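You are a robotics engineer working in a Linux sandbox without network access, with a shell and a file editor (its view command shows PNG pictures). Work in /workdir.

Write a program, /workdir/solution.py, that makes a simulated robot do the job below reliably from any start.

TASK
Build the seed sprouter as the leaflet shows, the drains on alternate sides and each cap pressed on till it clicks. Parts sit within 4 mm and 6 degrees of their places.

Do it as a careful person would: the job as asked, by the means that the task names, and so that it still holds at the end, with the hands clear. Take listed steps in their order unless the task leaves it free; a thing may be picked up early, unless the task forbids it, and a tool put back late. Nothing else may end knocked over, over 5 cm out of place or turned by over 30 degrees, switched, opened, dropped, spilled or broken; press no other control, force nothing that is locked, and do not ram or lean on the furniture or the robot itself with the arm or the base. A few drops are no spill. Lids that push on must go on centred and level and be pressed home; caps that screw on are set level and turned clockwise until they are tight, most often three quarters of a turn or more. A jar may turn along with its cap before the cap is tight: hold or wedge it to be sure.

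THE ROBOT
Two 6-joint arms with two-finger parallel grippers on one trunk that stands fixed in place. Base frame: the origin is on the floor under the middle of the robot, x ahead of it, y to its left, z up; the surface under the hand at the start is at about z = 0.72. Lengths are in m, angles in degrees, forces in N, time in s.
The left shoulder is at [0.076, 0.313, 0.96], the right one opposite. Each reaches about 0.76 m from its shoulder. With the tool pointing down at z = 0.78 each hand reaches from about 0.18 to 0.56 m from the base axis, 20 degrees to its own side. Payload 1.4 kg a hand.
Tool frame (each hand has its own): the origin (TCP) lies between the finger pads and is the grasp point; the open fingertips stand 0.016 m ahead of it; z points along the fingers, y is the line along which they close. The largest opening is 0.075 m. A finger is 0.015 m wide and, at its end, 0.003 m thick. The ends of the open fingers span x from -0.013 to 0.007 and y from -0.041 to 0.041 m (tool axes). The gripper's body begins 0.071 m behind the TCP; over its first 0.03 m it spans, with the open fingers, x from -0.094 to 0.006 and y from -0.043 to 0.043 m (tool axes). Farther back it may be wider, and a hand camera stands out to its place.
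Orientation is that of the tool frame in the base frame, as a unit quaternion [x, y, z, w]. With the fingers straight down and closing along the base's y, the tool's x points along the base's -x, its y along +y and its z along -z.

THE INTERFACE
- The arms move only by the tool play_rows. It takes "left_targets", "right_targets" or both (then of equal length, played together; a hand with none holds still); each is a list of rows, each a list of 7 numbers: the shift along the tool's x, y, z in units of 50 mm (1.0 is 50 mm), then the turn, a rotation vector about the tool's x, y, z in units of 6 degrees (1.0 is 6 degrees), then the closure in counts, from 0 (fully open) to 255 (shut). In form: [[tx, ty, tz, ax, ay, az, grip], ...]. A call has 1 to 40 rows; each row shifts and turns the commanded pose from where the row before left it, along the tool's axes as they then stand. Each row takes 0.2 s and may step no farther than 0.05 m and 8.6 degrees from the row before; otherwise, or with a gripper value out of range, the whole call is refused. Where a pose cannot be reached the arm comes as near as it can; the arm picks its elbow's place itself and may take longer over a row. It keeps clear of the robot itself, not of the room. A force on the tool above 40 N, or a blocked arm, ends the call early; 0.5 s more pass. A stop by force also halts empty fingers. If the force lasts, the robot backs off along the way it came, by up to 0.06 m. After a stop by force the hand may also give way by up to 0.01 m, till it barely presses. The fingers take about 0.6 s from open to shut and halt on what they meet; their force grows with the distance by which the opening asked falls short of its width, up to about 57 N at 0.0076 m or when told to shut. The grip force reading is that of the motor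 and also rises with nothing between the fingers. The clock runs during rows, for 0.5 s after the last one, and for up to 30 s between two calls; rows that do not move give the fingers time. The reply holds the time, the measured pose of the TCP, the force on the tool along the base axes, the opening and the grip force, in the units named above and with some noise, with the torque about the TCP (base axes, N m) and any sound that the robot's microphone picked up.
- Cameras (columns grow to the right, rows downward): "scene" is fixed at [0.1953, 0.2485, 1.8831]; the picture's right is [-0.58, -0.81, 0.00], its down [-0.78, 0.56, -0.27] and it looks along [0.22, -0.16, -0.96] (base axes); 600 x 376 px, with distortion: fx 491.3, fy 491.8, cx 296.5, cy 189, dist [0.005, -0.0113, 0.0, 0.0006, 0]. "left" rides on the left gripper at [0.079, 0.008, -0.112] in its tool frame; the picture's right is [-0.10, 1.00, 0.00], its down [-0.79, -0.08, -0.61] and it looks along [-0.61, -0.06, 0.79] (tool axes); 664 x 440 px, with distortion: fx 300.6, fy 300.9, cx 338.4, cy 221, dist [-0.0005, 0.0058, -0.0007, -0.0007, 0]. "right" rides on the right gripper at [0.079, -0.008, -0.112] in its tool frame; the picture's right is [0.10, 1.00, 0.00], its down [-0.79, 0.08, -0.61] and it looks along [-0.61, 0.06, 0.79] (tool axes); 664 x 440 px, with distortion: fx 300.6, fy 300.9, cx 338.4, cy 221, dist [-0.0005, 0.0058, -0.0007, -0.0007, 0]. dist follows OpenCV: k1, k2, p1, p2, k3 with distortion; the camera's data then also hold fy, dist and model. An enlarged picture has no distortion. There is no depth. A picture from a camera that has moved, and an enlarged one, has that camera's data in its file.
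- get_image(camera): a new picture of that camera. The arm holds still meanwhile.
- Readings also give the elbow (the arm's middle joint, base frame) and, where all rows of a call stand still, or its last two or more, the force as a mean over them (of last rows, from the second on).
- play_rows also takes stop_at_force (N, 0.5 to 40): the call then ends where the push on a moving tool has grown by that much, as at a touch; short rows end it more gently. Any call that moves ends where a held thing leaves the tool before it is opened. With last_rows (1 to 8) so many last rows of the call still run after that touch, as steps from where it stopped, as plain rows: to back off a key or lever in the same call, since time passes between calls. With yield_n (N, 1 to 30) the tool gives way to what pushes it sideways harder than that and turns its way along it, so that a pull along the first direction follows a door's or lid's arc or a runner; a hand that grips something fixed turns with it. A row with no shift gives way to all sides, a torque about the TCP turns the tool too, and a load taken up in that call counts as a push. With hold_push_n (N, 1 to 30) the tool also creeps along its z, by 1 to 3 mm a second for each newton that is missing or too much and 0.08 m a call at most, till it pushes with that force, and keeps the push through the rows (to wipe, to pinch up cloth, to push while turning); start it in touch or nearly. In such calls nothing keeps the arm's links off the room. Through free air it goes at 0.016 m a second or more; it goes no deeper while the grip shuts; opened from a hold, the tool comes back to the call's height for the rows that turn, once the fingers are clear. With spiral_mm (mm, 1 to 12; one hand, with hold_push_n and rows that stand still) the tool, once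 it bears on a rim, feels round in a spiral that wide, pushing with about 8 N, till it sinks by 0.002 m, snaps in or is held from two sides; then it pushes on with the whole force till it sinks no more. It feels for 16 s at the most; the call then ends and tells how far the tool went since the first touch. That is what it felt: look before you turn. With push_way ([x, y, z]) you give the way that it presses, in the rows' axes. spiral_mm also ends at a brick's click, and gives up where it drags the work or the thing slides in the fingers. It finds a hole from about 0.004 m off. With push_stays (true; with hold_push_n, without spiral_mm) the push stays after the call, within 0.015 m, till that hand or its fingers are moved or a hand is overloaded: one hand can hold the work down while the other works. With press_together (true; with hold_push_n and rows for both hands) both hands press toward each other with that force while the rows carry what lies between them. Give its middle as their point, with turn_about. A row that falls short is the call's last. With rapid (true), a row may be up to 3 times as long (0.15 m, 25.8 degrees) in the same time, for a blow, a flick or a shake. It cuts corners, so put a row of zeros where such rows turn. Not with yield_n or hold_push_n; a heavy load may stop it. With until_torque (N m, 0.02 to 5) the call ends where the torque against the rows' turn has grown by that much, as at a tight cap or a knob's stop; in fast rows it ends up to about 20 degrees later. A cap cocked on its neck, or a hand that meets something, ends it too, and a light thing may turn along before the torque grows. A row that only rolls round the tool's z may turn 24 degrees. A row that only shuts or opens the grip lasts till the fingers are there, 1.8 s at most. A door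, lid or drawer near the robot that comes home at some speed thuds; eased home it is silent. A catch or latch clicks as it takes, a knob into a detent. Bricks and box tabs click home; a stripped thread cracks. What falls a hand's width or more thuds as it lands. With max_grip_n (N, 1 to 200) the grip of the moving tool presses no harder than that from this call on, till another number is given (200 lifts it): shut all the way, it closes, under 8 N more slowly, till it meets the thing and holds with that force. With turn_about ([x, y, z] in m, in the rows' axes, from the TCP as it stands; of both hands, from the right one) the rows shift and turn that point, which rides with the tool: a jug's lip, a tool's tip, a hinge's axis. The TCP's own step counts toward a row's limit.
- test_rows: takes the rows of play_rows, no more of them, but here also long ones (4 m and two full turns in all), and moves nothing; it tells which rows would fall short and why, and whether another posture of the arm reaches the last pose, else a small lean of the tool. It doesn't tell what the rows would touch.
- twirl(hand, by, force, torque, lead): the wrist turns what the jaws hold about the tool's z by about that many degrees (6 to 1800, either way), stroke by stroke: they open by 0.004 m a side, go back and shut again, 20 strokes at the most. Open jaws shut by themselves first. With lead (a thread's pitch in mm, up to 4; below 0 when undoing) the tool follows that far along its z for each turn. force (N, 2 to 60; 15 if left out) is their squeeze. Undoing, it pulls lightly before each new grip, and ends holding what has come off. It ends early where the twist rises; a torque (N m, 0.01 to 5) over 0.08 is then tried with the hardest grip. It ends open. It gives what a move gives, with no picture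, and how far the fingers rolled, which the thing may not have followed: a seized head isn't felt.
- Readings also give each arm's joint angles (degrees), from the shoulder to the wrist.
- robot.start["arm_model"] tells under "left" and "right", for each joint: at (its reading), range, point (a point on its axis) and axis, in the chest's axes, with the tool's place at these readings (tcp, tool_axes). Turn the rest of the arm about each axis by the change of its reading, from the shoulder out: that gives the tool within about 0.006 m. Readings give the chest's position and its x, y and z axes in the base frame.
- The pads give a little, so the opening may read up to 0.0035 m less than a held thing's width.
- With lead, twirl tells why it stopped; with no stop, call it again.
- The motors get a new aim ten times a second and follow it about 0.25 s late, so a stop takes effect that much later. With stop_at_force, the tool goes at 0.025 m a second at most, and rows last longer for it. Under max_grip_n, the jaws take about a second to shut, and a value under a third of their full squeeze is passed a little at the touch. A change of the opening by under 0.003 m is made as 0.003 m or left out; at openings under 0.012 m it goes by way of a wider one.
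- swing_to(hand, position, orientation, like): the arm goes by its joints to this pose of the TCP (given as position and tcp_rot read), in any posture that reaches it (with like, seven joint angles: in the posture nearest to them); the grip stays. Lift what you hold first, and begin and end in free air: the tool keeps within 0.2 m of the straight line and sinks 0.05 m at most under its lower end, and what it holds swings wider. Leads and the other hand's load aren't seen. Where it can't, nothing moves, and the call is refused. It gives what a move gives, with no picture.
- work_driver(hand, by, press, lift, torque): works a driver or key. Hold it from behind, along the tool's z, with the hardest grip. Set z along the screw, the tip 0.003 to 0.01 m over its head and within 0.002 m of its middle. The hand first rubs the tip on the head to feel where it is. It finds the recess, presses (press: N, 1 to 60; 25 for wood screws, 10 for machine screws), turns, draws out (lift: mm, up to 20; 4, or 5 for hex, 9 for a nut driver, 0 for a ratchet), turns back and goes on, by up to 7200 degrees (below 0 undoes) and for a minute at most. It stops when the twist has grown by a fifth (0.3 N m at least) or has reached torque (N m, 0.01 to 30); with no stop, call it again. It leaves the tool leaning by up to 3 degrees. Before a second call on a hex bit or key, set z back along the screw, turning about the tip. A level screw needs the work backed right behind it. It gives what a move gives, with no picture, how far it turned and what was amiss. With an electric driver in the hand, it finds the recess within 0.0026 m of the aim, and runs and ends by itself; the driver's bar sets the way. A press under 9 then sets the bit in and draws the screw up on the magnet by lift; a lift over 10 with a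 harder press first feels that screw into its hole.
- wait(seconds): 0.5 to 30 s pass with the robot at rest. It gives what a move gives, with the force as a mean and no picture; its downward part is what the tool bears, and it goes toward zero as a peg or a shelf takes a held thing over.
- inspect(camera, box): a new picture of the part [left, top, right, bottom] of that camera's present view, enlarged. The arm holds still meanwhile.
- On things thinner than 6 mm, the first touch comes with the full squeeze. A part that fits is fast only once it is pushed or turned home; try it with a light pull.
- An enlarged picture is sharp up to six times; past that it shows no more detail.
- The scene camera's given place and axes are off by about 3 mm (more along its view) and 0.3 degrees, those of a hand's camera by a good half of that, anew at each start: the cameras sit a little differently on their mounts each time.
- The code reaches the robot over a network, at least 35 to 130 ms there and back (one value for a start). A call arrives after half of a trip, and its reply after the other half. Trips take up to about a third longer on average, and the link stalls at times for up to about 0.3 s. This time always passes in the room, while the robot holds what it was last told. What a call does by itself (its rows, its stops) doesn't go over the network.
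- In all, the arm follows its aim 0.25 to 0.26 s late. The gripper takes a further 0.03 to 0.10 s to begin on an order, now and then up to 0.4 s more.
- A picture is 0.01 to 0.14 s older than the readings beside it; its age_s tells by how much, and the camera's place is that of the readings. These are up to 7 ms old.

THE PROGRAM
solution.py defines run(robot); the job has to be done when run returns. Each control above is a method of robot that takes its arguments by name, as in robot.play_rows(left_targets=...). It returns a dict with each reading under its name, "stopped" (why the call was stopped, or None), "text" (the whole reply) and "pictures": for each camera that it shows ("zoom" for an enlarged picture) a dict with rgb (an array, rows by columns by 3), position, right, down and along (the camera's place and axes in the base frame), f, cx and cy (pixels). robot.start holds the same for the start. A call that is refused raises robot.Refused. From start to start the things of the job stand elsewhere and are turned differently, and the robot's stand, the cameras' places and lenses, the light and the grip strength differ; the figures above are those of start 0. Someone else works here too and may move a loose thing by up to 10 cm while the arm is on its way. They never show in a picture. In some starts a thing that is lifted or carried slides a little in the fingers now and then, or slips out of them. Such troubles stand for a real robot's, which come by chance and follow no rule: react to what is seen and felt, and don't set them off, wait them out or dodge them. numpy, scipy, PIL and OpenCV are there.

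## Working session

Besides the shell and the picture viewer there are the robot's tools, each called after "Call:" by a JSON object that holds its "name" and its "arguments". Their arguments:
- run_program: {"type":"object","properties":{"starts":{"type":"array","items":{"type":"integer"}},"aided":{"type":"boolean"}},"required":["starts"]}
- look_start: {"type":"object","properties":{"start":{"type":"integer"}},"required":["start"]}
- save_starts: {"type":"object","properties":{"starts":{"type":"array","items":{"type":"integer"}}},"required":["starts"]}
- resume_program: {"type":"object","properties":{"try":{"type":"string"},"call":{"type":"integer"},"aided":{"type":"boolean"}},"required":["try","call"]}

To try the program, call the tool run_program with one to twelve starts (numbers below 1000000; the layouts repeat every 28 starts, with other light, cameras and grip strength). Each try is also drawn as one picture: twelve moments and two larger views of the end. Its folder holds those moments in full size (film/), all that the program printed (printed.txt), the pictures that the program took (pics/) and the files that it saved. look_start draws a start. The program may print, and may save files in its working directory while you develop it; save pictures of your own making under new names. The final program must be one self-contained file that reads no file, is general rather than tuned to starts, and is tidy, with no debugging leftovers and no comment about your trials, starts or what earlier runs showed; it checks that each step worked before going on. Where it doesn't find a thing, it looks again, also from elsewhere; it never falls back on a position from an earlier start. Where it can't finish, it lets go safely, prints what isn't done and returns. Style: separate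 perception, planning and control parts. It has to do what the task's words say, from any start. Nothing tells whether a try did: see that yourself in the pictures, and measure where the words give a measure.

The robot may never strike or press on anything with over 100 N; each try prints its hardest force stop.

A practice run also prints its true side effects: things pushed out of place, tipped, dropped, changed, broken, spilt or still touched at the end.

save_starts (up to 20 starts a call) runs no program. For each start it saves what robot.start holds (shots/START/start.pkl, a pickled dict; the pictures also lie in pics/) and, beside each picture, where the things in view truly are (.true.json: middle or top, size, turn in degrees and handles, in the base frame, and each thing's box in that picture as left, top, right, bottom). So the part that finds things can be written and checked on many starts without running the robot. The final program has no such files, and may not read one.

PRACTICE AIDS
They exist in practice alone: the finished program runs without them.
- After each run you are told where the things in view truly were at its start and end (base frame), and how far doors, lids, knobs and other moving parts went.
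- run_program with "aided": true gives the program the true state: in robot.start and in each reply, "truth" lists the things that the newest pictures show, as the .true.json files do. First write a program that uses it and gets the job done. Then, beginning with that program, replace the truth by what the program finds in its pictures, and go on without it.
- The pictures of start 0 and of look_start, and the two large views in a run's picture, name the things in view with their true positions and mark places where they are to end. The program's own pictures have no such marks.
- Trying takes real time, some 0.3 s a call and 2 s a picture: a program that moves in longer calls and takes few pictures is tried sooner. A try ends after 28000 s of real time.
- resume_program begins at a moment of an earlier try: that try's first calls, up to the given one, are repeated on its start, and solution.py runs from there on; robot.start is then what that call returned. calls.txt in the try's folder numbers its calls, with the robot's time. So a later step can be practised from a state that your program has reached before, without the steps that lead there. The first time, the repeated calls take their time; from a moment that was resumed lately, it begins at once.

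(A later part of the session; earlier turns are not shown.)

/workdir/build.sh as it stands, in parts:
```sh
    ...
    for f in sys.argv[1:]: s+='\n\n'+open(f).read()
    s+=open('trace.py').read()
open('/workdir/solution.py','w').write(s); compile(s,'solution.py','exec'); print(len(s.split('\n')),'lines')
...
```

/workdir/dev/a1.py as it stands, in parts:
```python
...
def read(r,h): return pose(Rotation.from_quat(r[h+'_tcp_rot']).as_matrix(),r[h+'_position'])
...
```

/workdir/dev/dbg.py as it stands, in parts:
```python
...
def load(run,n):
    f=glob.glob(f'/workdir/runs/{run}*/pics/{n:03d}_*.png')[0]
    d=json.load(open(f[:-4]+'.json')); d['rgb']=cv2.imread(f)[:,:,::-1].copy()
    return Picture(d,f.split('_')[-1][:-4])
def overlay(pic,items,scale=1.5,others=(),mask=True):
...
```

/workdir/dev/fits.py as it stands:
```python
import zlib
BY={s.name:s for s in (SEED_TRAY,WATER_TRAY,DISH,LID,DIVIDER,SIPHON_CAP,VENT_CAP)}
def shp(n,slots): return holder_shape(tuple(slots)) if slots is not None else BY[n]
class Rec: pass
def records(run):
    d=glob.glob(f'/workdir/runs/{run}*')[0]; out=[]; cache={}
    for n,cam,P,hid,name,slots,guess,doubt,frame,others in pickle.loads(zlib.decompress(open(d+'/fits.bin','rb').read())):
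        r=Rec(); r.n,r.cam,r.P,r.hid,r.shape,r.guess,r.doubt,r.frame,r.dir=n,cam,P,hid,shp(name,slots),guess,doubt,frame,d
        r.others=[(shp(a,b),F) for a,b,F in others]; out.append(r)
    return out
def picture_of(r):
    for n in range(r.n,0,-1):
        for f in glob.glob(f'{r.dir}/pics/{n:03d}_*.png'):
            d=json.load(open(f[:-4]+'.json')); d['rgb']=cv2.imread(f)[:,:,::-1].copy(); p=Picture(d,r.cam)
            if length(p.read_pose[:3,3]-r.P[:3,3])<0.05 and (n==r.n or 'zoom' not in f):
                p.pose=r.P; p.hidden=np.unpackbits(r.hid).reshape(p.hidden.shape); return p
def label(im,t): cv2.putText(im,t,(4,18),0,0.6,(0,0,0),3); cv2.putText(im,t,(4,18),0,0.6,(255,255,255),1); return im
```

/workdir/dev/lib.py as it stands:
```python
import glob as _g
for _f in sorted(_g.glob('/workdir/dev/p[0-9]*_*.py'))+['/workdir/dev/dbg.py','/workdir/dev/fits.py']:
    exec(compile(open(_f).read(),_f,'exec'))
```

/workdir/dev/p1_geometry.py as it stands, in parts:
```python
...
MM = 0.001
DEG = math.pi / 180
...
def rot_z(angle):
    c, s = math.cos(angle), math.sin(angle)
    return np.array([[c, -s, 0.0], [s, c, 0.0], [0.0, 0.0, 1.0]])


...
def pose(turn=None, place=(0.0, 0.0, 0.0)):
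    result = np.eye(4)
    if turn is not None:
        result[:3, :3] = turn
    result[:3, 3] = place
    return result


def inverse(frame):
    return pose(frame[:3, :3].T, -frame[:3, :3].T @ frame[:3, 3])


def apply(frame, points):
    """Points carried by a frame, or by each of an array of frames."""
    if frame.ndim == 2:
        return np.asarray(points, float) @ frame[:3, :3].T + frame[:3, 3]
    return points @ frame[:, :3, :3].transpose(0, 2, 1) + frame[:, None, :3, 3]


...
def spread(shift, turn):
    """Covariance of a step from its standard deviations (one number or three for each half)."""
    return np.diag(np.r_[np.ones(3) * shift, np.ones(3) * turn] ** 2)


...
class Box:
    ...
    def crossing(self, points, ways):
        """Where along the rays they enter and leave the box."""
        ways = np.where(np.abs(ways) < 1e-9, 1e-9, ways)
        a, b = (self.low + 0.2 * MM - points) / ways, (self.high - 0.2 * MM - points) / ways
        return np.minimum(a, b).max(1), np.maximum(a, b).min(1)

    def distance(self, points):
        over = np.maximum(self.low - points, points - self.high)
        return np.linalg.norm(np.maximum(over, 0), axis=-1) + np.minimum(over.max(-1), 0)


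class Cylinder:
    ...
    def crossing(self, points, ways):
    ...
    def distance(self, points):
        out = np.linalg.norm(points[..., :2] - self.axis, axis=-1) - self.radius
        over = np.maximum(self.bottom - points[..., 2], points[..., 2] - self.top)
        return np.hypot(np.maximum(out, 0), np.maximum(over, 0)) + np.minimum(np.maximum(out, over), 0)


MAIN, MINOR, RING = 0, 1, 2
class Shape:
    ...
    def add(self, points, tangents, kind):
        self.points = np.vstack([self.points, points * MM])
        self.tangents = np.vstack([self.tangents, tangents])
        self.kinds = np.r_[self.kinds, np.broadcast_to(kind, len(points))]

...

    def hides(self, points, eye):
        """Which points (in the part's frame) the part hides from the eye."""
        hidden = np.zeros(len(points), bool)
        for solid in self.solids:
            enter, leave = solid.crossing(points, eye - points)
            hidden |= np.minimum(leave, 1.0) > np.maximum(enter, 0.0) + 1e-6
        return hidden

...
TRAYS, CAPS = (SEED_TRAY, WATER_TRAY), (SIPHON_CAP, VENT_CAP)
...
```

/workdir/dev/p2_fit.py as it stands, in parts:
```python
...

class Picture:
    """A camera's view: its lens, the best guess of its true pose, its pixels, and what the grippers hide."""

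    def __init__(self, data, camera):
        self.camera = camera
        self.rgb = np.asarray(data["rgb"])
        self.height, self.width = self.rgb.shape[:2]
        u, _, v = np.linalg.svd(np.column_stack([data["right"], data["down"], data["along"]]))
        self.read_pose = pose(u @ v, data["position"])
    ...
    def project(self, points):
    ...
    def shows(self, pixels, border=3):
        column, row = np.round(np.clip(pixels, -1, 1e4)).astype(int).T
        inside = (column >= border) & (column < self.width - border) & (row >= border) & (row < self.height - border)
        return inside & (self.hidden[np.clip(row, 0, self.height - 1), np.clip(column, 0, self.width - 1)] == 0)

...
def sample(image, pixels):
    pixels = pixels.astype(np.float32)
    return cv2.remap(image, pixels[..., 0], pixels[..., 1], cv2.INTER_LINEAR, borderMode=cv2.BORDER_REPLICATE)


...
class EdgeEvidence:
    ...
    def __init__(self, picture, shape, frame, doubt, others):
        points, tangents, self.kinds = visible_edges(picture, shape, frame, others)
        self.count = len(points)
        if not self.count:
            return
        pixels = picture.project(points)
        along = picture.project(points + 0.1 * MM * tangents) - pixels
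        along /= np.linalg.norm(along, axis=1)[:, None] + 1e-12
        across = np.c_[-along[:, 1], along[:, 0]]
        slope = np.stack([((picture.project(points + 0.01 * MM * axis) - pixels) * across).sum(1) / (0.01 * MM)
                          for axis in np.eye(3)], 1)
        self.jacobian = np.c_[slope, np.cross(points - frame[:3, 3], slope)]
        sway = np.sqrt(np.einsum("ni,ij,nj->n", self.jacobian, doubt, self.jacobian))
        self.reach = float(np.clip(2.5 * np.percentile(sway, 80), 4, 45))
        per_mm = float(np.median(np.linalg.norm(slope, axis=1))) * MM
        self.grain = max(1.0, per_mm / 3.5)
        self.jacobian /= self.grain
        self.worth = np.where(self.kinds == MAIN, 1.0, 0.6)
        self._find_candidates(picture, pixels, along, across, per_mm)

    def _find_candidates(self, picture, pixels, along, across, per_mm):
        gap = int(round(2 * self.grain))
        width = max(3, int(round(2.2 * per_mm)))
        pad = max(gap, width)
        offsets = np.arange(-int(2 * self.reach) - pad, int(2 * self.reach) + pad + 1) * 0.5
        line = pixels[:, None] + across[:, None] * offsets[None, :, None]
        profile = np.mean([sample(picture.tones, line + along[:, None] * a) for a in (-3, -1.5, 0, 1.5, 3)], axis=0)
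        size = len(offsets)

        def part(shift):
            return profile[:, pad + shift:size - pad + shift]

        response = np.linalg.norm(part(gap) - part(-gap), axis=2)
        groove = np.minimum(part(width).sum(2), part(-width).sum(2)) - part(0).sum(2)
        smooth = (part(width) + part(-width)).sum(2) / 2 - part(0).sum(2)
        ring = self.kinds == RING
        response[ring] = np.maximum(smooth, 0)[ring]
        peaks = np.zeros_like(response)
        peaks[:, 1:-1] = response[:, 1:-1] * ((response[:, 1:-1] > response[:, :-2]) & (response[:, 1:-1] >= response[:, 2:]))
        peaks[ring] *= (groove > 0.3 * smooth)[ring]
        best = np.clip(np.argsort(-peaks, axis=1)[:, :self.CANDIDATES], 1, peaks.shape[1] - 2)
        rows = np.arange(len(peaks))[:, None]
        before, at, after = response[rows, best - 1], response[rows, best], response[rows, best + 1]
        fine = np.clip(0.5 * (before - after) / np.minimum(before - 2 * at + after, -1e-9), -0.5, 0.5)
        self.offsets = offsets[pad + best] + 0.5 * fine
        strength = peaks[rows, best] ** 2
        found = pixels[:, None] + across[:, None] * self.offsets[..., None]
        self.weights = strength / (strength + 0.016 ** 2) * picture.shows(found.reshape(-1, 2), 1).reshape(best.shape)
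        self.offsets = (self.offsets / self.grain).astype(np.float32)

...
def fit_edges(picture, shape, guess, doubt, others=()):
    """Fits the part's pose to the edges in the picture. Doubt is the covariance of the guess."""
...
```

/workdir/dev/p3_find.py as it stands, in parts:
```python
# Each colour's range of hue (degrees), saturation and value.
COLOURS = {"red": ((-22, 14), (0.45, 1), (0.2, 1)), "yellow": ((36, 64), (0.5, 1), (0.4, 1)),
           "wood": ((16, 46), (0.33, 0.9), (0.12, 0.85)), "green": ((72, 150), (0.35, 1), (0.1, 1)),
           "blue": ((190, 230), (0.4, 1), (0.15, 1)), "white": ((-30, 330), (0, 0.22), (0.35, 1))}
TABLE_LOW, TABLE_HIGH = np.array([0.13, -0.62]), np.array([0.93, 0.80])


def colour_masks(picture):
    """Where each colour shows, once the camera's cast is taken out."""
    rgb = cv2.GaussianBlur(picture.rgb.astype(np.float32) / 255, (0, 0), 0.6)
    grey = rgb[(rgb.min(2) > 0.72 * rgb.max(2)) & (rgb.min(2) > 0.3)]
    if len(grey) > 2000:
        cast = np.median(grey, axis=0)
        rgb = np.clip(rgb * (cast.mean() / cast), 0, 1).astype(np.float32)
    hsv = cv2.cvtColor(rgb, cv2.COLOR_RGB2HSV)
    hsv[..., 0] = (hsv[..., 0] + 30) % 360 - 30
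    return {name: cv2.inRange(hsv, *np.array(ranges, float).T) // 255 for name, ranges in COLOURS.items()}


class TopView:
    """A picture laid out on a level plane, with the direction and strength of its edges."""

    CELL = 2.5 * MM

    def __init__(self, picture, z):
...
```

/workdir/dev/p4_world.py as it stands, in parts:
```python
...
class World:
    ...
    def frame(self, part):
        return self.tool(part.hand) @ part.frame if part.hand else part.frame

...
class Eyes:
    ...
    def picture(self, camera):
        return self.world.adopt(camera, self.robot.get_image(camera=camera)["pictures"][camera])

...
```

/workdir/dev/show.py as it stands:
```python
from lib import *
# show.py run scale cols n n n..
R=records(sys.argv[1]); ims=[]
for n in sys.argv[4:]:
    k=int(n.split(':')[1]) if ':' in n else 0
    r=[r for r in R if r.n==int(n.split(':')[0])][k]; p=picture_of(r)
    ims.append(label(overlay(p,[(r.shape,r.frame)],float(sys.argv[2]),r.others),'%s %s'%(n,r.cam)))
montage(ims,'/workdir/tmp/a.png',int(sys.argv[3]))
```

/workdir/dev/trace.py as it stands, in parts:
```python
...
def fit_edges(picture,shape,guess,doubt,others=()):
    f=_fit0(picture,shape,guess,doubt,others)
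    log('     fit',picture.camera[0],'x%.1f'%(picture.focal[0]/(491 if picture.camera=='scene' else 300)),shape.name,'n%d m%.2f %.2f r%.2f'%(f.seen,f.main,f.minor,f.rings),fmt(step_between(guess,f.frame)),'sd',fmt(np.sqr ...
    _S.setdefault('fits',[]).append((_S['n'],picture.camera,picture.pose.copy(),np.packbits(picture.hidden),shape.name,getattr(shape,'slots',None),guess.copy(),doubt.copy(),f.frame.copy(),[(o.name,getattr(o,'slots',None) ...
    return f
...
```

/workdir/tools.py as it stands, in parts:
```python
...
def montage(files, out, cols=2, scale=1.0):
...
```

```bash
cd /workdir/dev; python3 - <<'E'
s=open('fits.py').read()
a=s.index('def picture_of'); b=s.index('def label')
s=s[:a]+'''@functools.lru_cache(None)
def files_of(d):
    calls=[int(l.split()[0]) for l in open(d+'/calls.txt') if l.split()[-1] in ('get_image','inspect')]
    fs=sorted((f for f in glob.glob(d+'/pics/*.png') if not os.path.basename(f).startswith('000')),key=lambda f:int(os.path.basename(f).split('_')[0]))
    return dict(zip(calls,fs))
def picture_of(r):
    F=files_of(r.dir); n=r.n
    if getattr(r,'full',False):
        while n not in F or 'zoom' in F[n]: n-=1
    f=F[n]; d=json.load(open(f[:-4]+'.json')); d['rgb']=cv2.imread(f)[:,:,::-1].copy(); p=Picture(d,r.cam)
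    p.pose=r.P; p.hidden=np.unpackbits(r.hid).reshape(p.hidden.shape); return p
'''+s[b:]
s=s.replace("name,slots,guess,doubt,frame,others in","name,slots,guess,doubt,frame,others,*full in").replace("r.others=[","r.full=bool(full and full[0]); r.others=[")
open('fits.py','w').write(s)
s=open('trace.py').read()
s=s.replace("for o,F in others]))","for o,F in others],bool(picture.lens.any())))")
open('trace.py','w').write(s)
E
python3 show.py 009_start2 1.0 3 96 98 100:1 113 117 122 124 125:1 220
```

```text
(no output)
```

View /workdir/tmp/a.png

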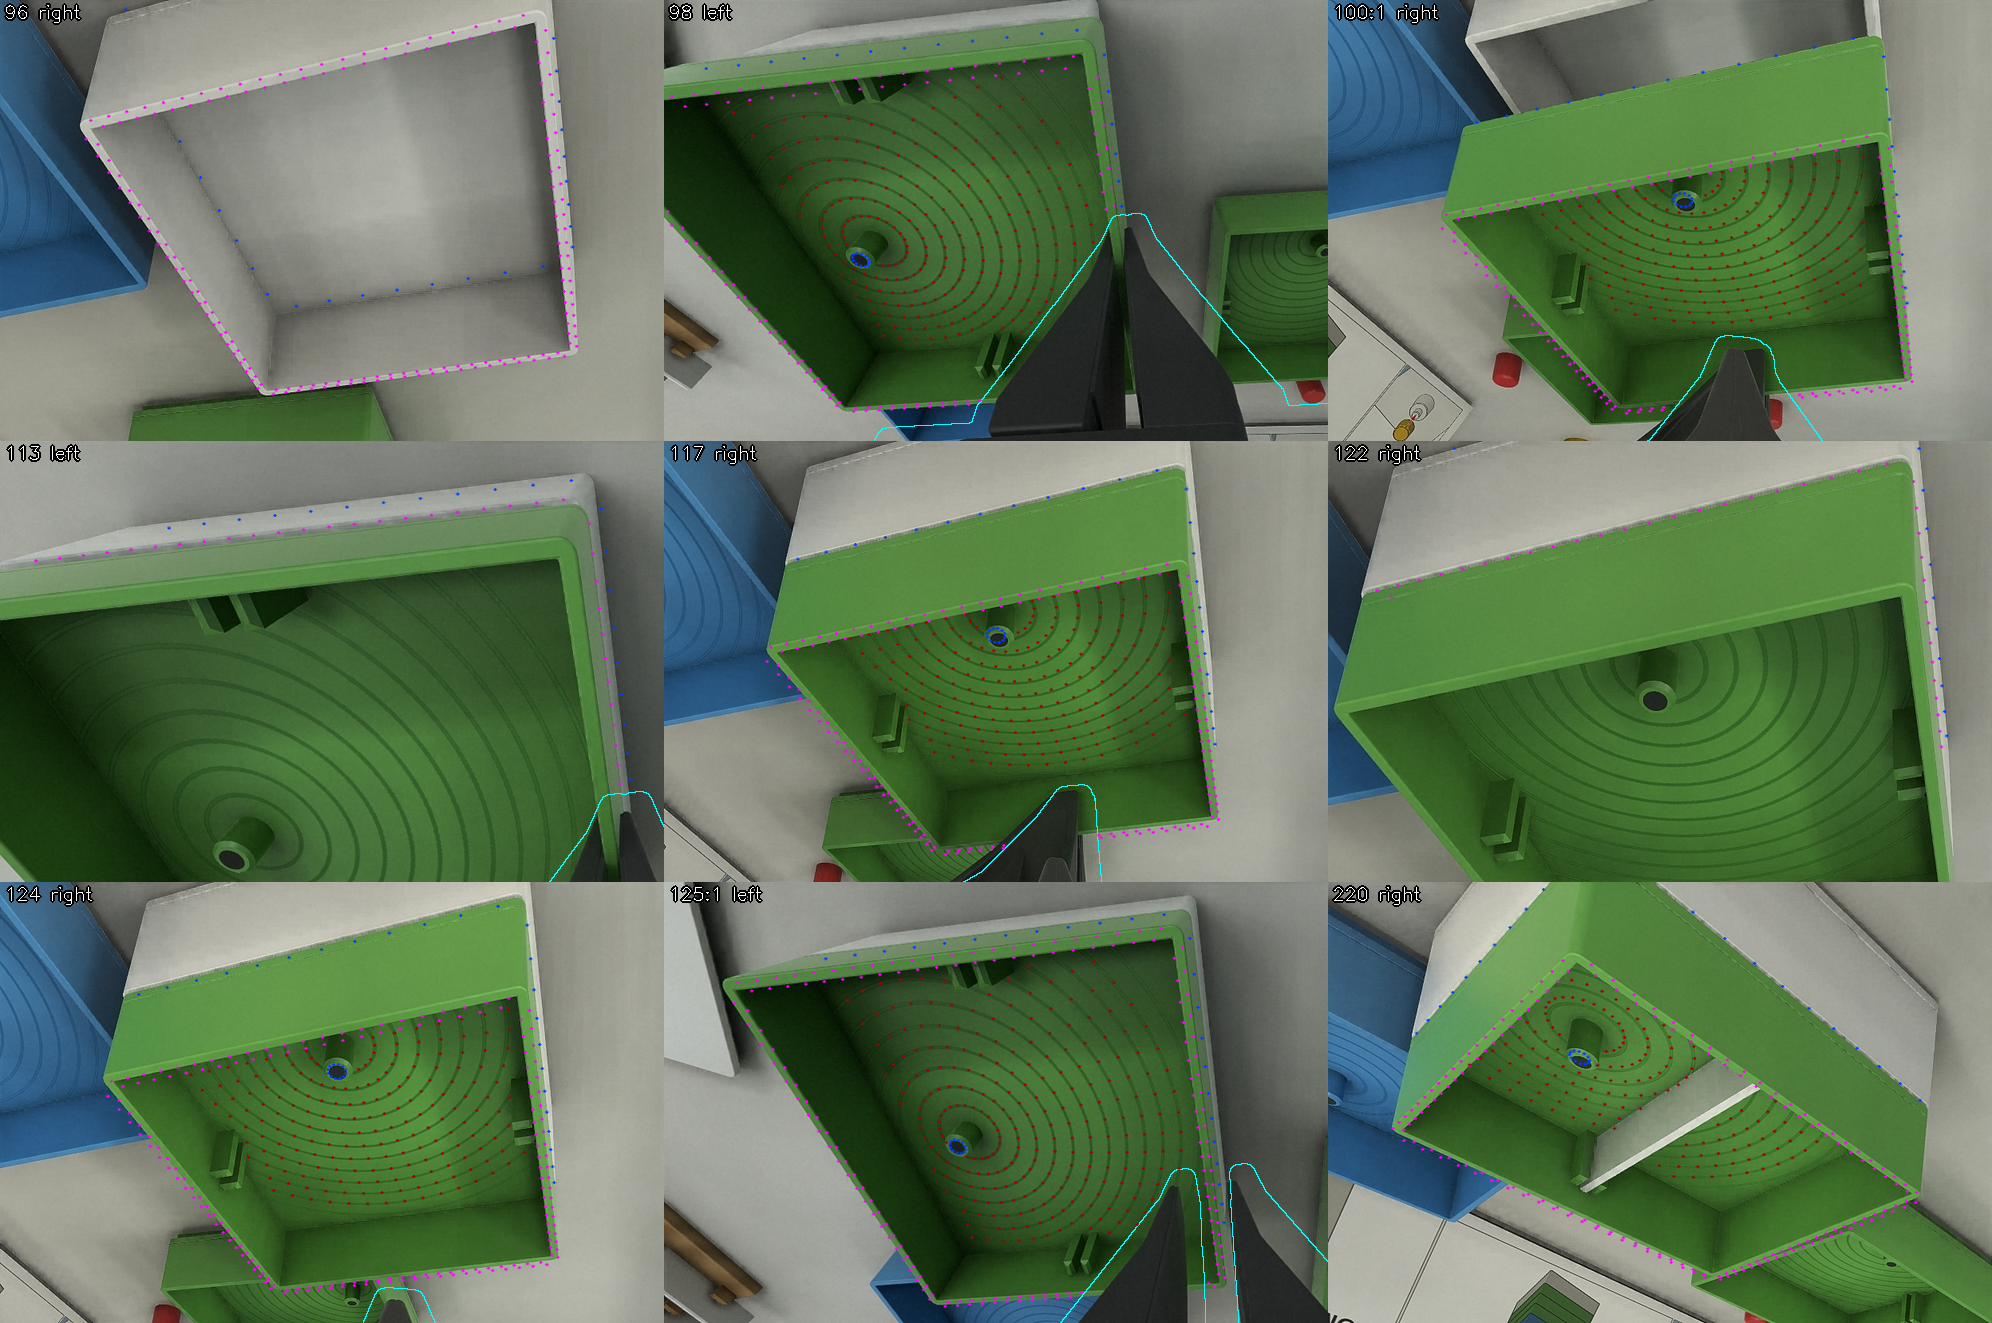

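```bash
cd /workdir/dev; python3 - <<'E'
s=open('p1_geometry.py').read()
a=s.index('    def hides(self'); b=s.index('    def distance(self, points):\n        return np.min([solid')
s=s[:a]+'''    def hides(self, points, eye, behind=False):
        """Which points (in the part's frame) the part hides from the eye, or with behind also backs."""
        hidden = np.zeros(len(points), bool)
        for solid in self.solids:
            enter, leave = solid.crossing(points, eye - points)
            hidden |= np.minimum(leave, 1.0) > np.maximum(enter, -10.0 * behind) + 1e-6
        return hidden

'''+s[b:]
open('p1_geometry.py','w').write(s)
s=open('p2_fit.py').read()
s=s.replace('''class Picture:''','''# Each colour's range of hue (degrees), saturation and value.
COLOURS = {"red": ((-22, 14), (0.45, 1), (0.2, 1)), "yellow": ((36, 64), (0.5, 1), (0.4, 1)),
           "wood": ((16, 46), (0.33, 0.9), (0.12, 0.85)), "green": ((72, 150), (0.35, 1), (0.1, 1)),
           "blue": ((190, 230), (0.4, 1), (0.15, 1)), "white": ((-30, 330), (0, 0.22), (0.35, 1))}


def to_hsv(rgb):
    hsv = cv2.cvtColor(np.clip(rgb, 0, 1).astype(np.float32), cv2.COLOR_RGB2HSV)
    hsv[..., 0] = (hsv[..., 0] + 30) % 360 - 30
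    return hsv


def resemblance(tones, colour):
    """From 0 to 1: how well these tones pass for the colour, in shade or sheen too."""
    if colour == "wood":
        return np.maximum(resemblance(tones, "yellow"), resemblance(tones, "white"))
    hue, saturation, value = np.moveaxis(to_hsv(tones ** 2), -1, 0)
    if colour == "white":
        return np.clip((0.5 - saturation) / 0.15, 0, 1) * np.clip((value - 0.12) / 0.1, 0, 1)
    low, high = COLOURS[colour][0]
    return np.clip((saturation - 0.12) / 0.13, 0, 1) * (hue > low - 20) * (hue < high + 15)


class Picture:''')
s=s.replace('''        self._find_candidates(picture, pixels, along, across, per_mm)

    def _find_candidates(self, picture, pixels, along, across, per_mm):''','''        back, aside = inverse(frame), slope / np.linalg.norm(slope, axis=1)[:, None] * 0.8 * MM
        covered = [shape.hides(apply(back, points + way * aside), apply(back, picture.eye), behind=True) for way in (-1, 1)]
        self._find_candidates(picture, pixels, along, across, per_mm, covered, shape.colour)

    def _find_candidates(self, picture, pixels, along, across, per_mm, covered, colour):''')
s=s.replace('''        best = np.clip(np.argsort(-peaks''','''        coloured = resemblance(profile, colour)
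        for way, side in zip((-1, 1), covered):
            peaks[side] *= coloured[side, pad + way * pad:size - pad + way * pad]
        best = np.clip(np.argsort(-peaks''')
open('p2_fit.py','w').write(s)
s=open('p3_find.py').read()
s=s[s.index('TABLE_LOW'):]
s=s.replace('''        rgb = np.clip(rgb * (cast.mean() / cast), 0, 1).astype(np.float32)
    hsv = cv2.cvtColor(rgb, cv2.COLOR_RGB2HSV)
    hsv[..., 0] = (hsv[..., 0] + 30) % 360 - 30
''','''        rgb = rgb * (cast.mean() / cast)
    hsv = to_hsv(rgb)
''')
open('p3_find.py','w').write(s)
E
cat > c1.py <<'E'
from lib import *
def bare(sh):
    b=copy.copy(sh); k=(sh.kinds!=RING)&(np.abs(sh.points[:,:2]).max(1)>0.06)
    b.points,b.tangents,b.kinds=sh.points[k],sh.tangents[k],sh.kinds[k]; return b
data=[];ims=[]
for run in ('009_start2','009_start1'):
    done=set()
    for r in records(run):
        if r.shape in TRAYS and r.n not in done and r.cam!='scene':
            p=picture_of(r)
            if p.lens.any() or r.n in done: continue
            last=[q for q in records.cache if q.n==r.n][-1] if False else r
            done.add(r.n)
            f=fit_edges(p,bare(r.shape),r.frame,spread(3*MM,1.5*DEG),r.others)
            if f.seen>140 and f.main>0.7: data.append((run,r,p,f))
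print(len(data))
def dark(p,pts,F,sh,others):
    eye=apply(inverse(F),p.eye); keep=~sh.hides(pts,eye); W=apply(F,pts); u=p.project(W); keep&=p.shows(u)
    for o,G in others: keep&=~o.hides(apply(inverse(G),W),apply(inverse(G),p.eye))
    g=p.tones.sum(2); g=g-cv2.GaussianBlur(g,(0,0),4)
    return sample(g,u[keep][None]).mean() if keep.sum()>8 else 0
a=np.linspace(0,2*np.pi,200,endpoint=False)
for run,r,p,f in data[::2]:
    best=[]
    for k in range(4):
      F=f.frame@pose(rot_z(k*np.pi/2))
      for z in np.arange(8,14.1,0.5):
        for r0 in np.arange(11,13.1,0.5):
            pts=np.vstack([np.c_[34+(r0+7.45*j)*np.cos(a),(r0+7.45*j)*np.sin(a),0*a+z] for j in range(9)]); pts=pts[np.abs(pts[:,:2]).max(1)<57]*MM
            sh=copy.copy(r.shape); sh.solids=r.shape.solids[:4]
            best.append((dark(p,pts,F,sh,r.others),k,z,r0))
    v,k,z,r0=min(best); F=f.frame@pose(rot_z(k*np.pi/2))
    g=[]
    for zz in np.arange(18,28,0.5):
        pts=np.array([(34+q*np.cos(b),q*np.sin(b),zz) for b in a[::10] for q in (0.5,1.5,2.5)])*MM
        g.append((dark(p,pts,F,sh,r.others),zz))
    print(run,r.n,r.shape.colour,'m%.2f %.2f'%(f.main,f.minor),'floor',z,'r0',r0,'%.3f'%v,'drain top',min(g)[1],'%.2f'%min(g)[0])
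    if len(ims)<4 and r.n>80: ims.append(overlay(p,[(bare(r.shape),f.frame)],1.3,r.others))
montage(ims,'/workdir/tmp/a.png',2)
E
python3 c1.py
```

```text
Traceback (most recent call last):
  File "/workdir/dev/c1.py", line 10, in <module>
    p=picture_of(r)
  File "/workdir/dev/fits.py", line 21, in picture_of
    p.pose=r.P; p.hidden=np.unpackbits(r.hid).reshape(p.hidden.shape); return p
                         ~~~~~~~~~~~~~~~~~~~~~~~~~~~~^^^^^^^^^^^^^^^^
ValueError: cannot reshape array of size 292160 into shape (441,664)
```

View /workdir/tmp/a.png

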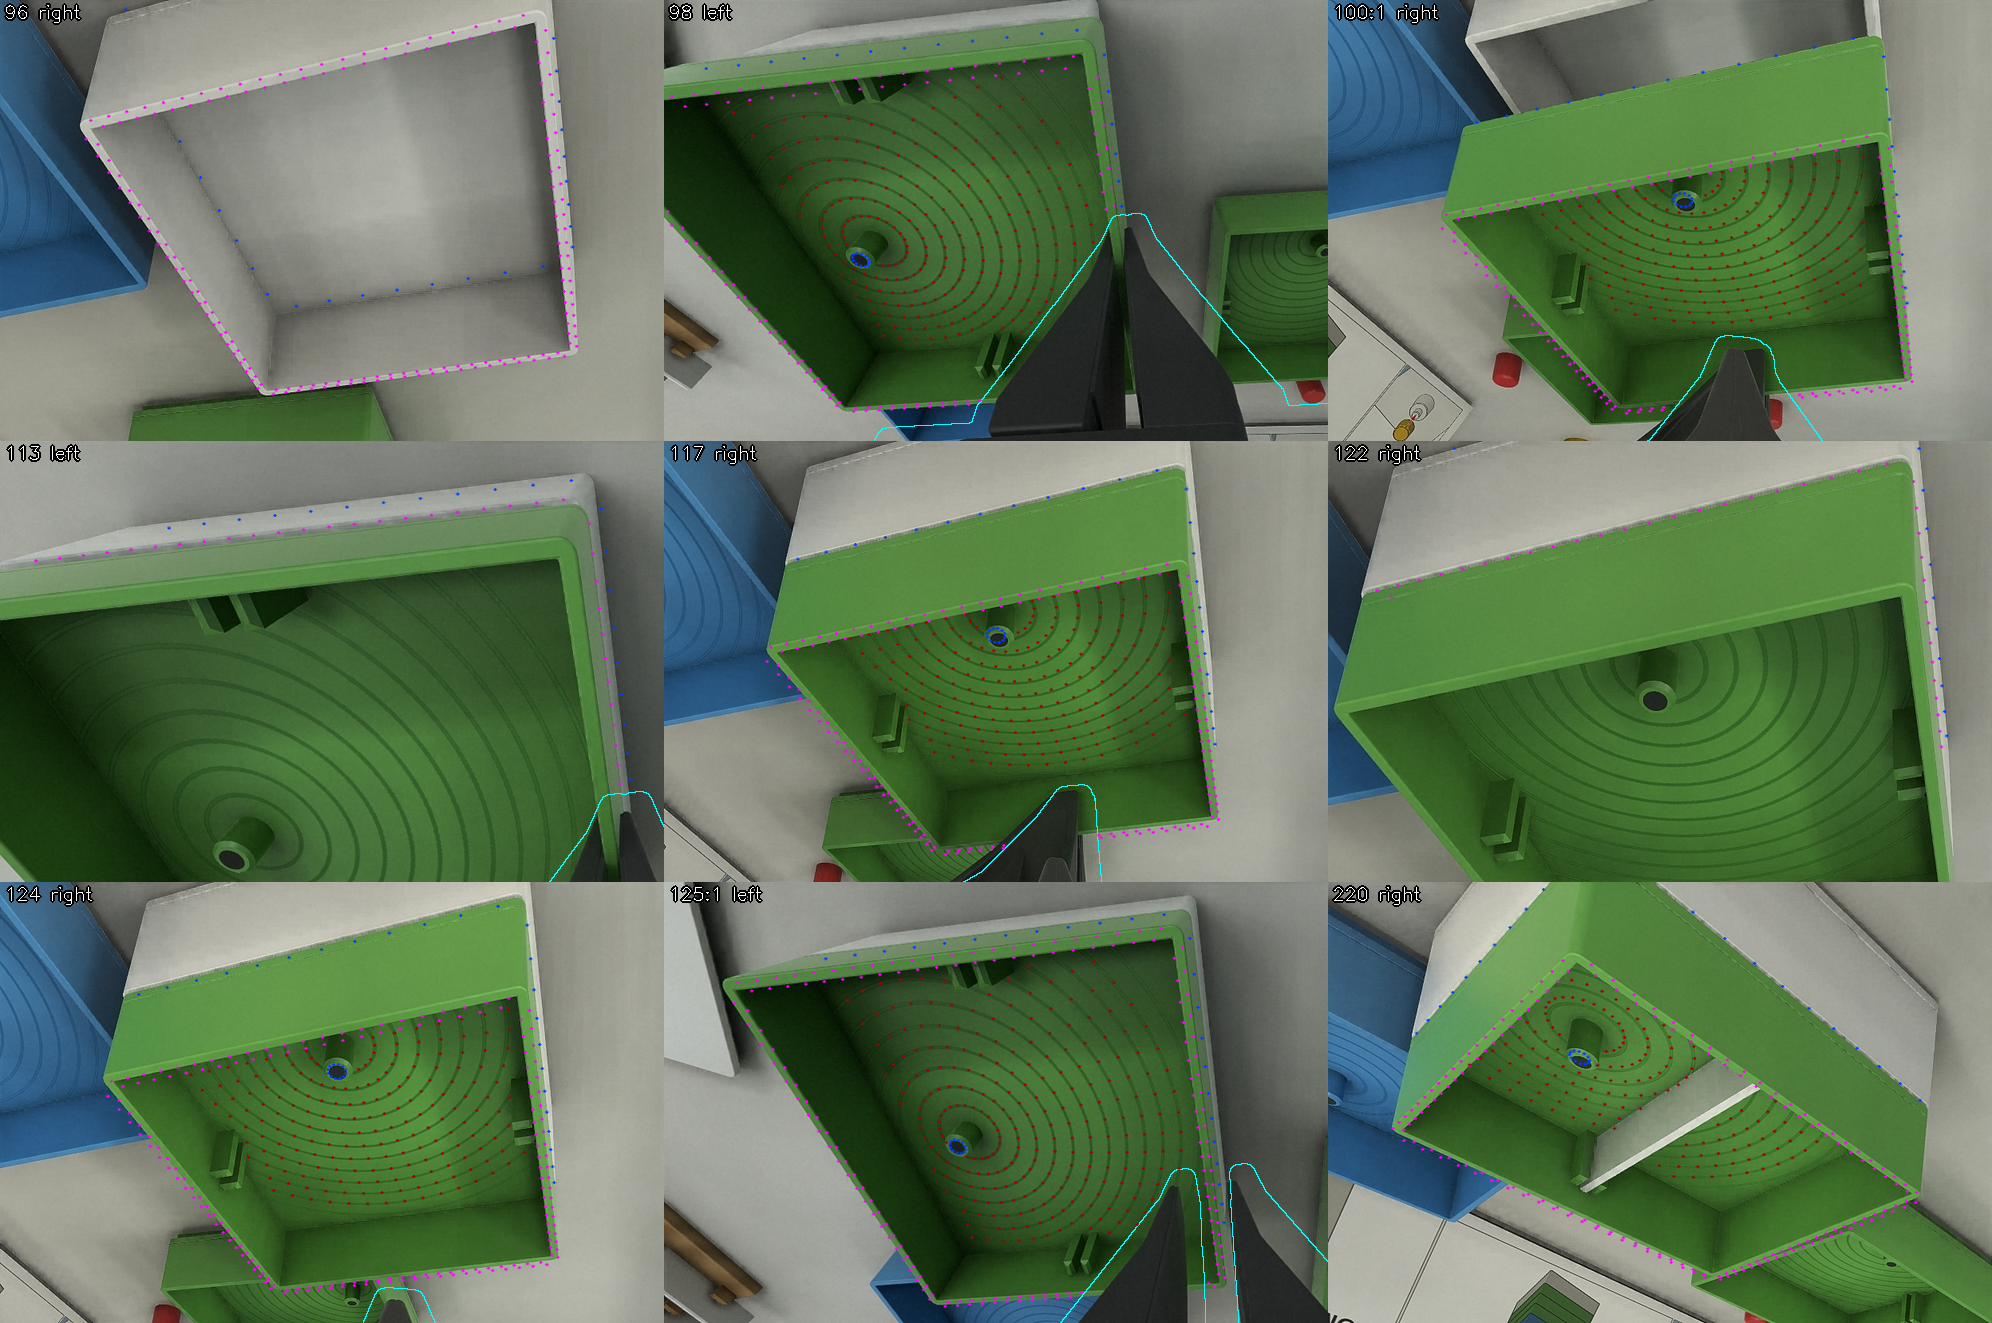

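```bash
cd /workdir && ls -la . dev && wc -l dev/*.py && cat build.sh
```

```text
.:
total 132
drwxr-xr-x  8 agent agent  4096 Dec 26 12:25 .
drwxr-xr-x 22 root  root   4096 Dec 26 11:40 ..
-rwxr-xr-x  1 agent agent   408 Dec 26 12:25 build.sh
drwxr-xr-x  2 agent agent  4096 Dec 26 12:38 dev
-rwxr-xr-x  1 agent agent    57 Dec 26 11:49 last.sh
drwxr-xr-x  2 agent agent  4096 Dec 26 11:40 pics
drwxr-xr-x 14 agent agent  4096 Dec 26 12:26 runs
drwxr-xr-x 16 agent agent  4096 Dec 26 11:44 shots
-rw-r--r--  1 agent agent 82919 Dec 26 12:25 solution.py
drwxr-xr-x  3 agent agent  4096 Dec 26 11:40 start0
drwxr-xr-x  2 agent agent  4096 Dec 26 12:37 tmp
-rw-r--r--  1 agent agent   641 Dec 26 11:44 tools.py

dev:
total 196
drwxr-xr-x 2 agent agent  4096 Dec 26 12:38 .
drwxr-xr-x 8 agent agent  4096 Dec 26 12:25 ..
-rw-r--r-- 1 agent agent  1686 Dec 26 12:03 a1.py
-rw-r--r-- 1 agent agent  1975 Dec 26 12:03 a2.py
-rw-r--r-- 1 agent agent  1306 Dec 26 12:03 a3.py
-rw-r--r-- 1 agent agent   600 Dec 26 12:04 a4.py
-rw-r--r-- 1 agent agent   969 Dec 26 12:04 a5.py
-rw-r--r-- 1 agent agent   985 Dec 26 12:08 a6.py
-rw-r--r-- 1 agent agent  3069 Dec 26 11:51 base0.py
-rw-r--r-- 1 agent agent  2047 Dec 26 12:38 c1.py
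-rw-r--r-- 1 agent agent  1316 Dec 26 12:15 dbg.py
-rw-r--r-- 1 agent agent  1282 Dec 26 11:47 e1.py
-rw-r--r-- 1 agent agent  1119 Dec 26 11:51 e2.py
-rw-r--r-- 1 agent agent  2124 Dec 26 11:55 e3.py
-rw-r--r-- 1 agent agent   829 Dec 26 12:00 e4.py
-rw-r--r-- 1 agent agent  3672 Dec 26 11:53 fit0.py
-rw-r--r-- 1 agent agent  1404 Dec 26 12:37 fits.py
-rw-r--r-- 1 agent agent  1599 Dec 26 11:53 g1.py
-rw-r--r-- 1 agent agent   493 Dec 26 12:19 layouts.py
-rw-r--r-- 1 agent agent   166 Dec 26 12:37 lib.py
-rw-r--r-- 1 agent agent 18702 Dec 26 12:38 p1_geometry.py
-rw-r--r-- 1 agent agent 11953 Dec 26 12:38 p2_fit.py
-rw-r--r-- 1 agent agent  5807 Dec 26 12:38 p3_find.py
-rw-r--r-- 1 agent agent 14576 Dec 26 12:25 p4_world.py
-rw-r--r-- 1 agent agent 15214 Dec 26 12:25 p5_plan.py
-rw-r--r-- 1 agent agent  3470 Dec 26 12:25 p6_motion.py
-rw-r--r-- 1 agent agent 10403 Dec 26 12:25 p7_job.py
-rw-r--r-- 1 agent agent   372 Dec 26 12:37 show.py
-rw-r--r-- 1 agent agent   833 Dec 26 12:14 t1.py
-rw-r--r-- 1 agent agent  1315 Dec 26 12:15 t2.py
-rw-r--r-- 1 agent agent  1177 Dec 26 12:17 t3.py
-rw-r--r-- 1 agent agent  2889 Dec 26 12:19 t4.py
-rw-r--r-- 1 agent agent  3909 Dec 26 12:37 trace.py
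-rw-r--r-- 1 agent agent    20 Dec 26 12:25 x_short.py
    30 dev/a1.py
    36 dev/a2.py
    24 dev/a3.py
    11 dev/a4.py
    15 dev/a5.py
    18 dev/a6.py
    70 dev/base0.py
    39 dev/c1.py
    21 dev/dbg.py
    31 dev/e1.py
    23 dev/e2.py
    37 dev/e3.py
    16 dev/e4.py
    68 dev/fit0.py
    22 dev/fits.py
    27 dev/g1.py
     8 dev/layouts.py
     3 dev/lib.py
   430 dev/p1_geometry.py
   226 dev/p2_fit.py
   100 dev/p3_find.py
   301 dev/p4_world.py
   272 dev/p5_plan.py
    71 dev/p6_motion.py
   228 dev/p7_job.py
     8 dev/show.py
    14 dev/t1.py
    22 dev/t2.py
    25 dev/t3.py
    48 dev/t4.py
    58 dev/trace.py
     1 dev/x_short.py
  2303 total
#!/bin/bash
# build.sh [final|extra.py]
cd /workdir/dev
python3 - "$@" <<'P'
import glob,sys
s='\n\n\n'.join(open(f).read().strip('\n') for f in sorted(glob.glob('p[0-9]*_*.py')))+'\n'
if sys.argv[1:]!=['final']:
    for f in sys.argv[1:]: s+='\n\n'+open(f).read()
    s+=open('trace.py').read()
open('/workdir/solution.py','w').write(s); compile(s,'solution.py','exec'); print(len(s.split('\n')),'lines')
P
```

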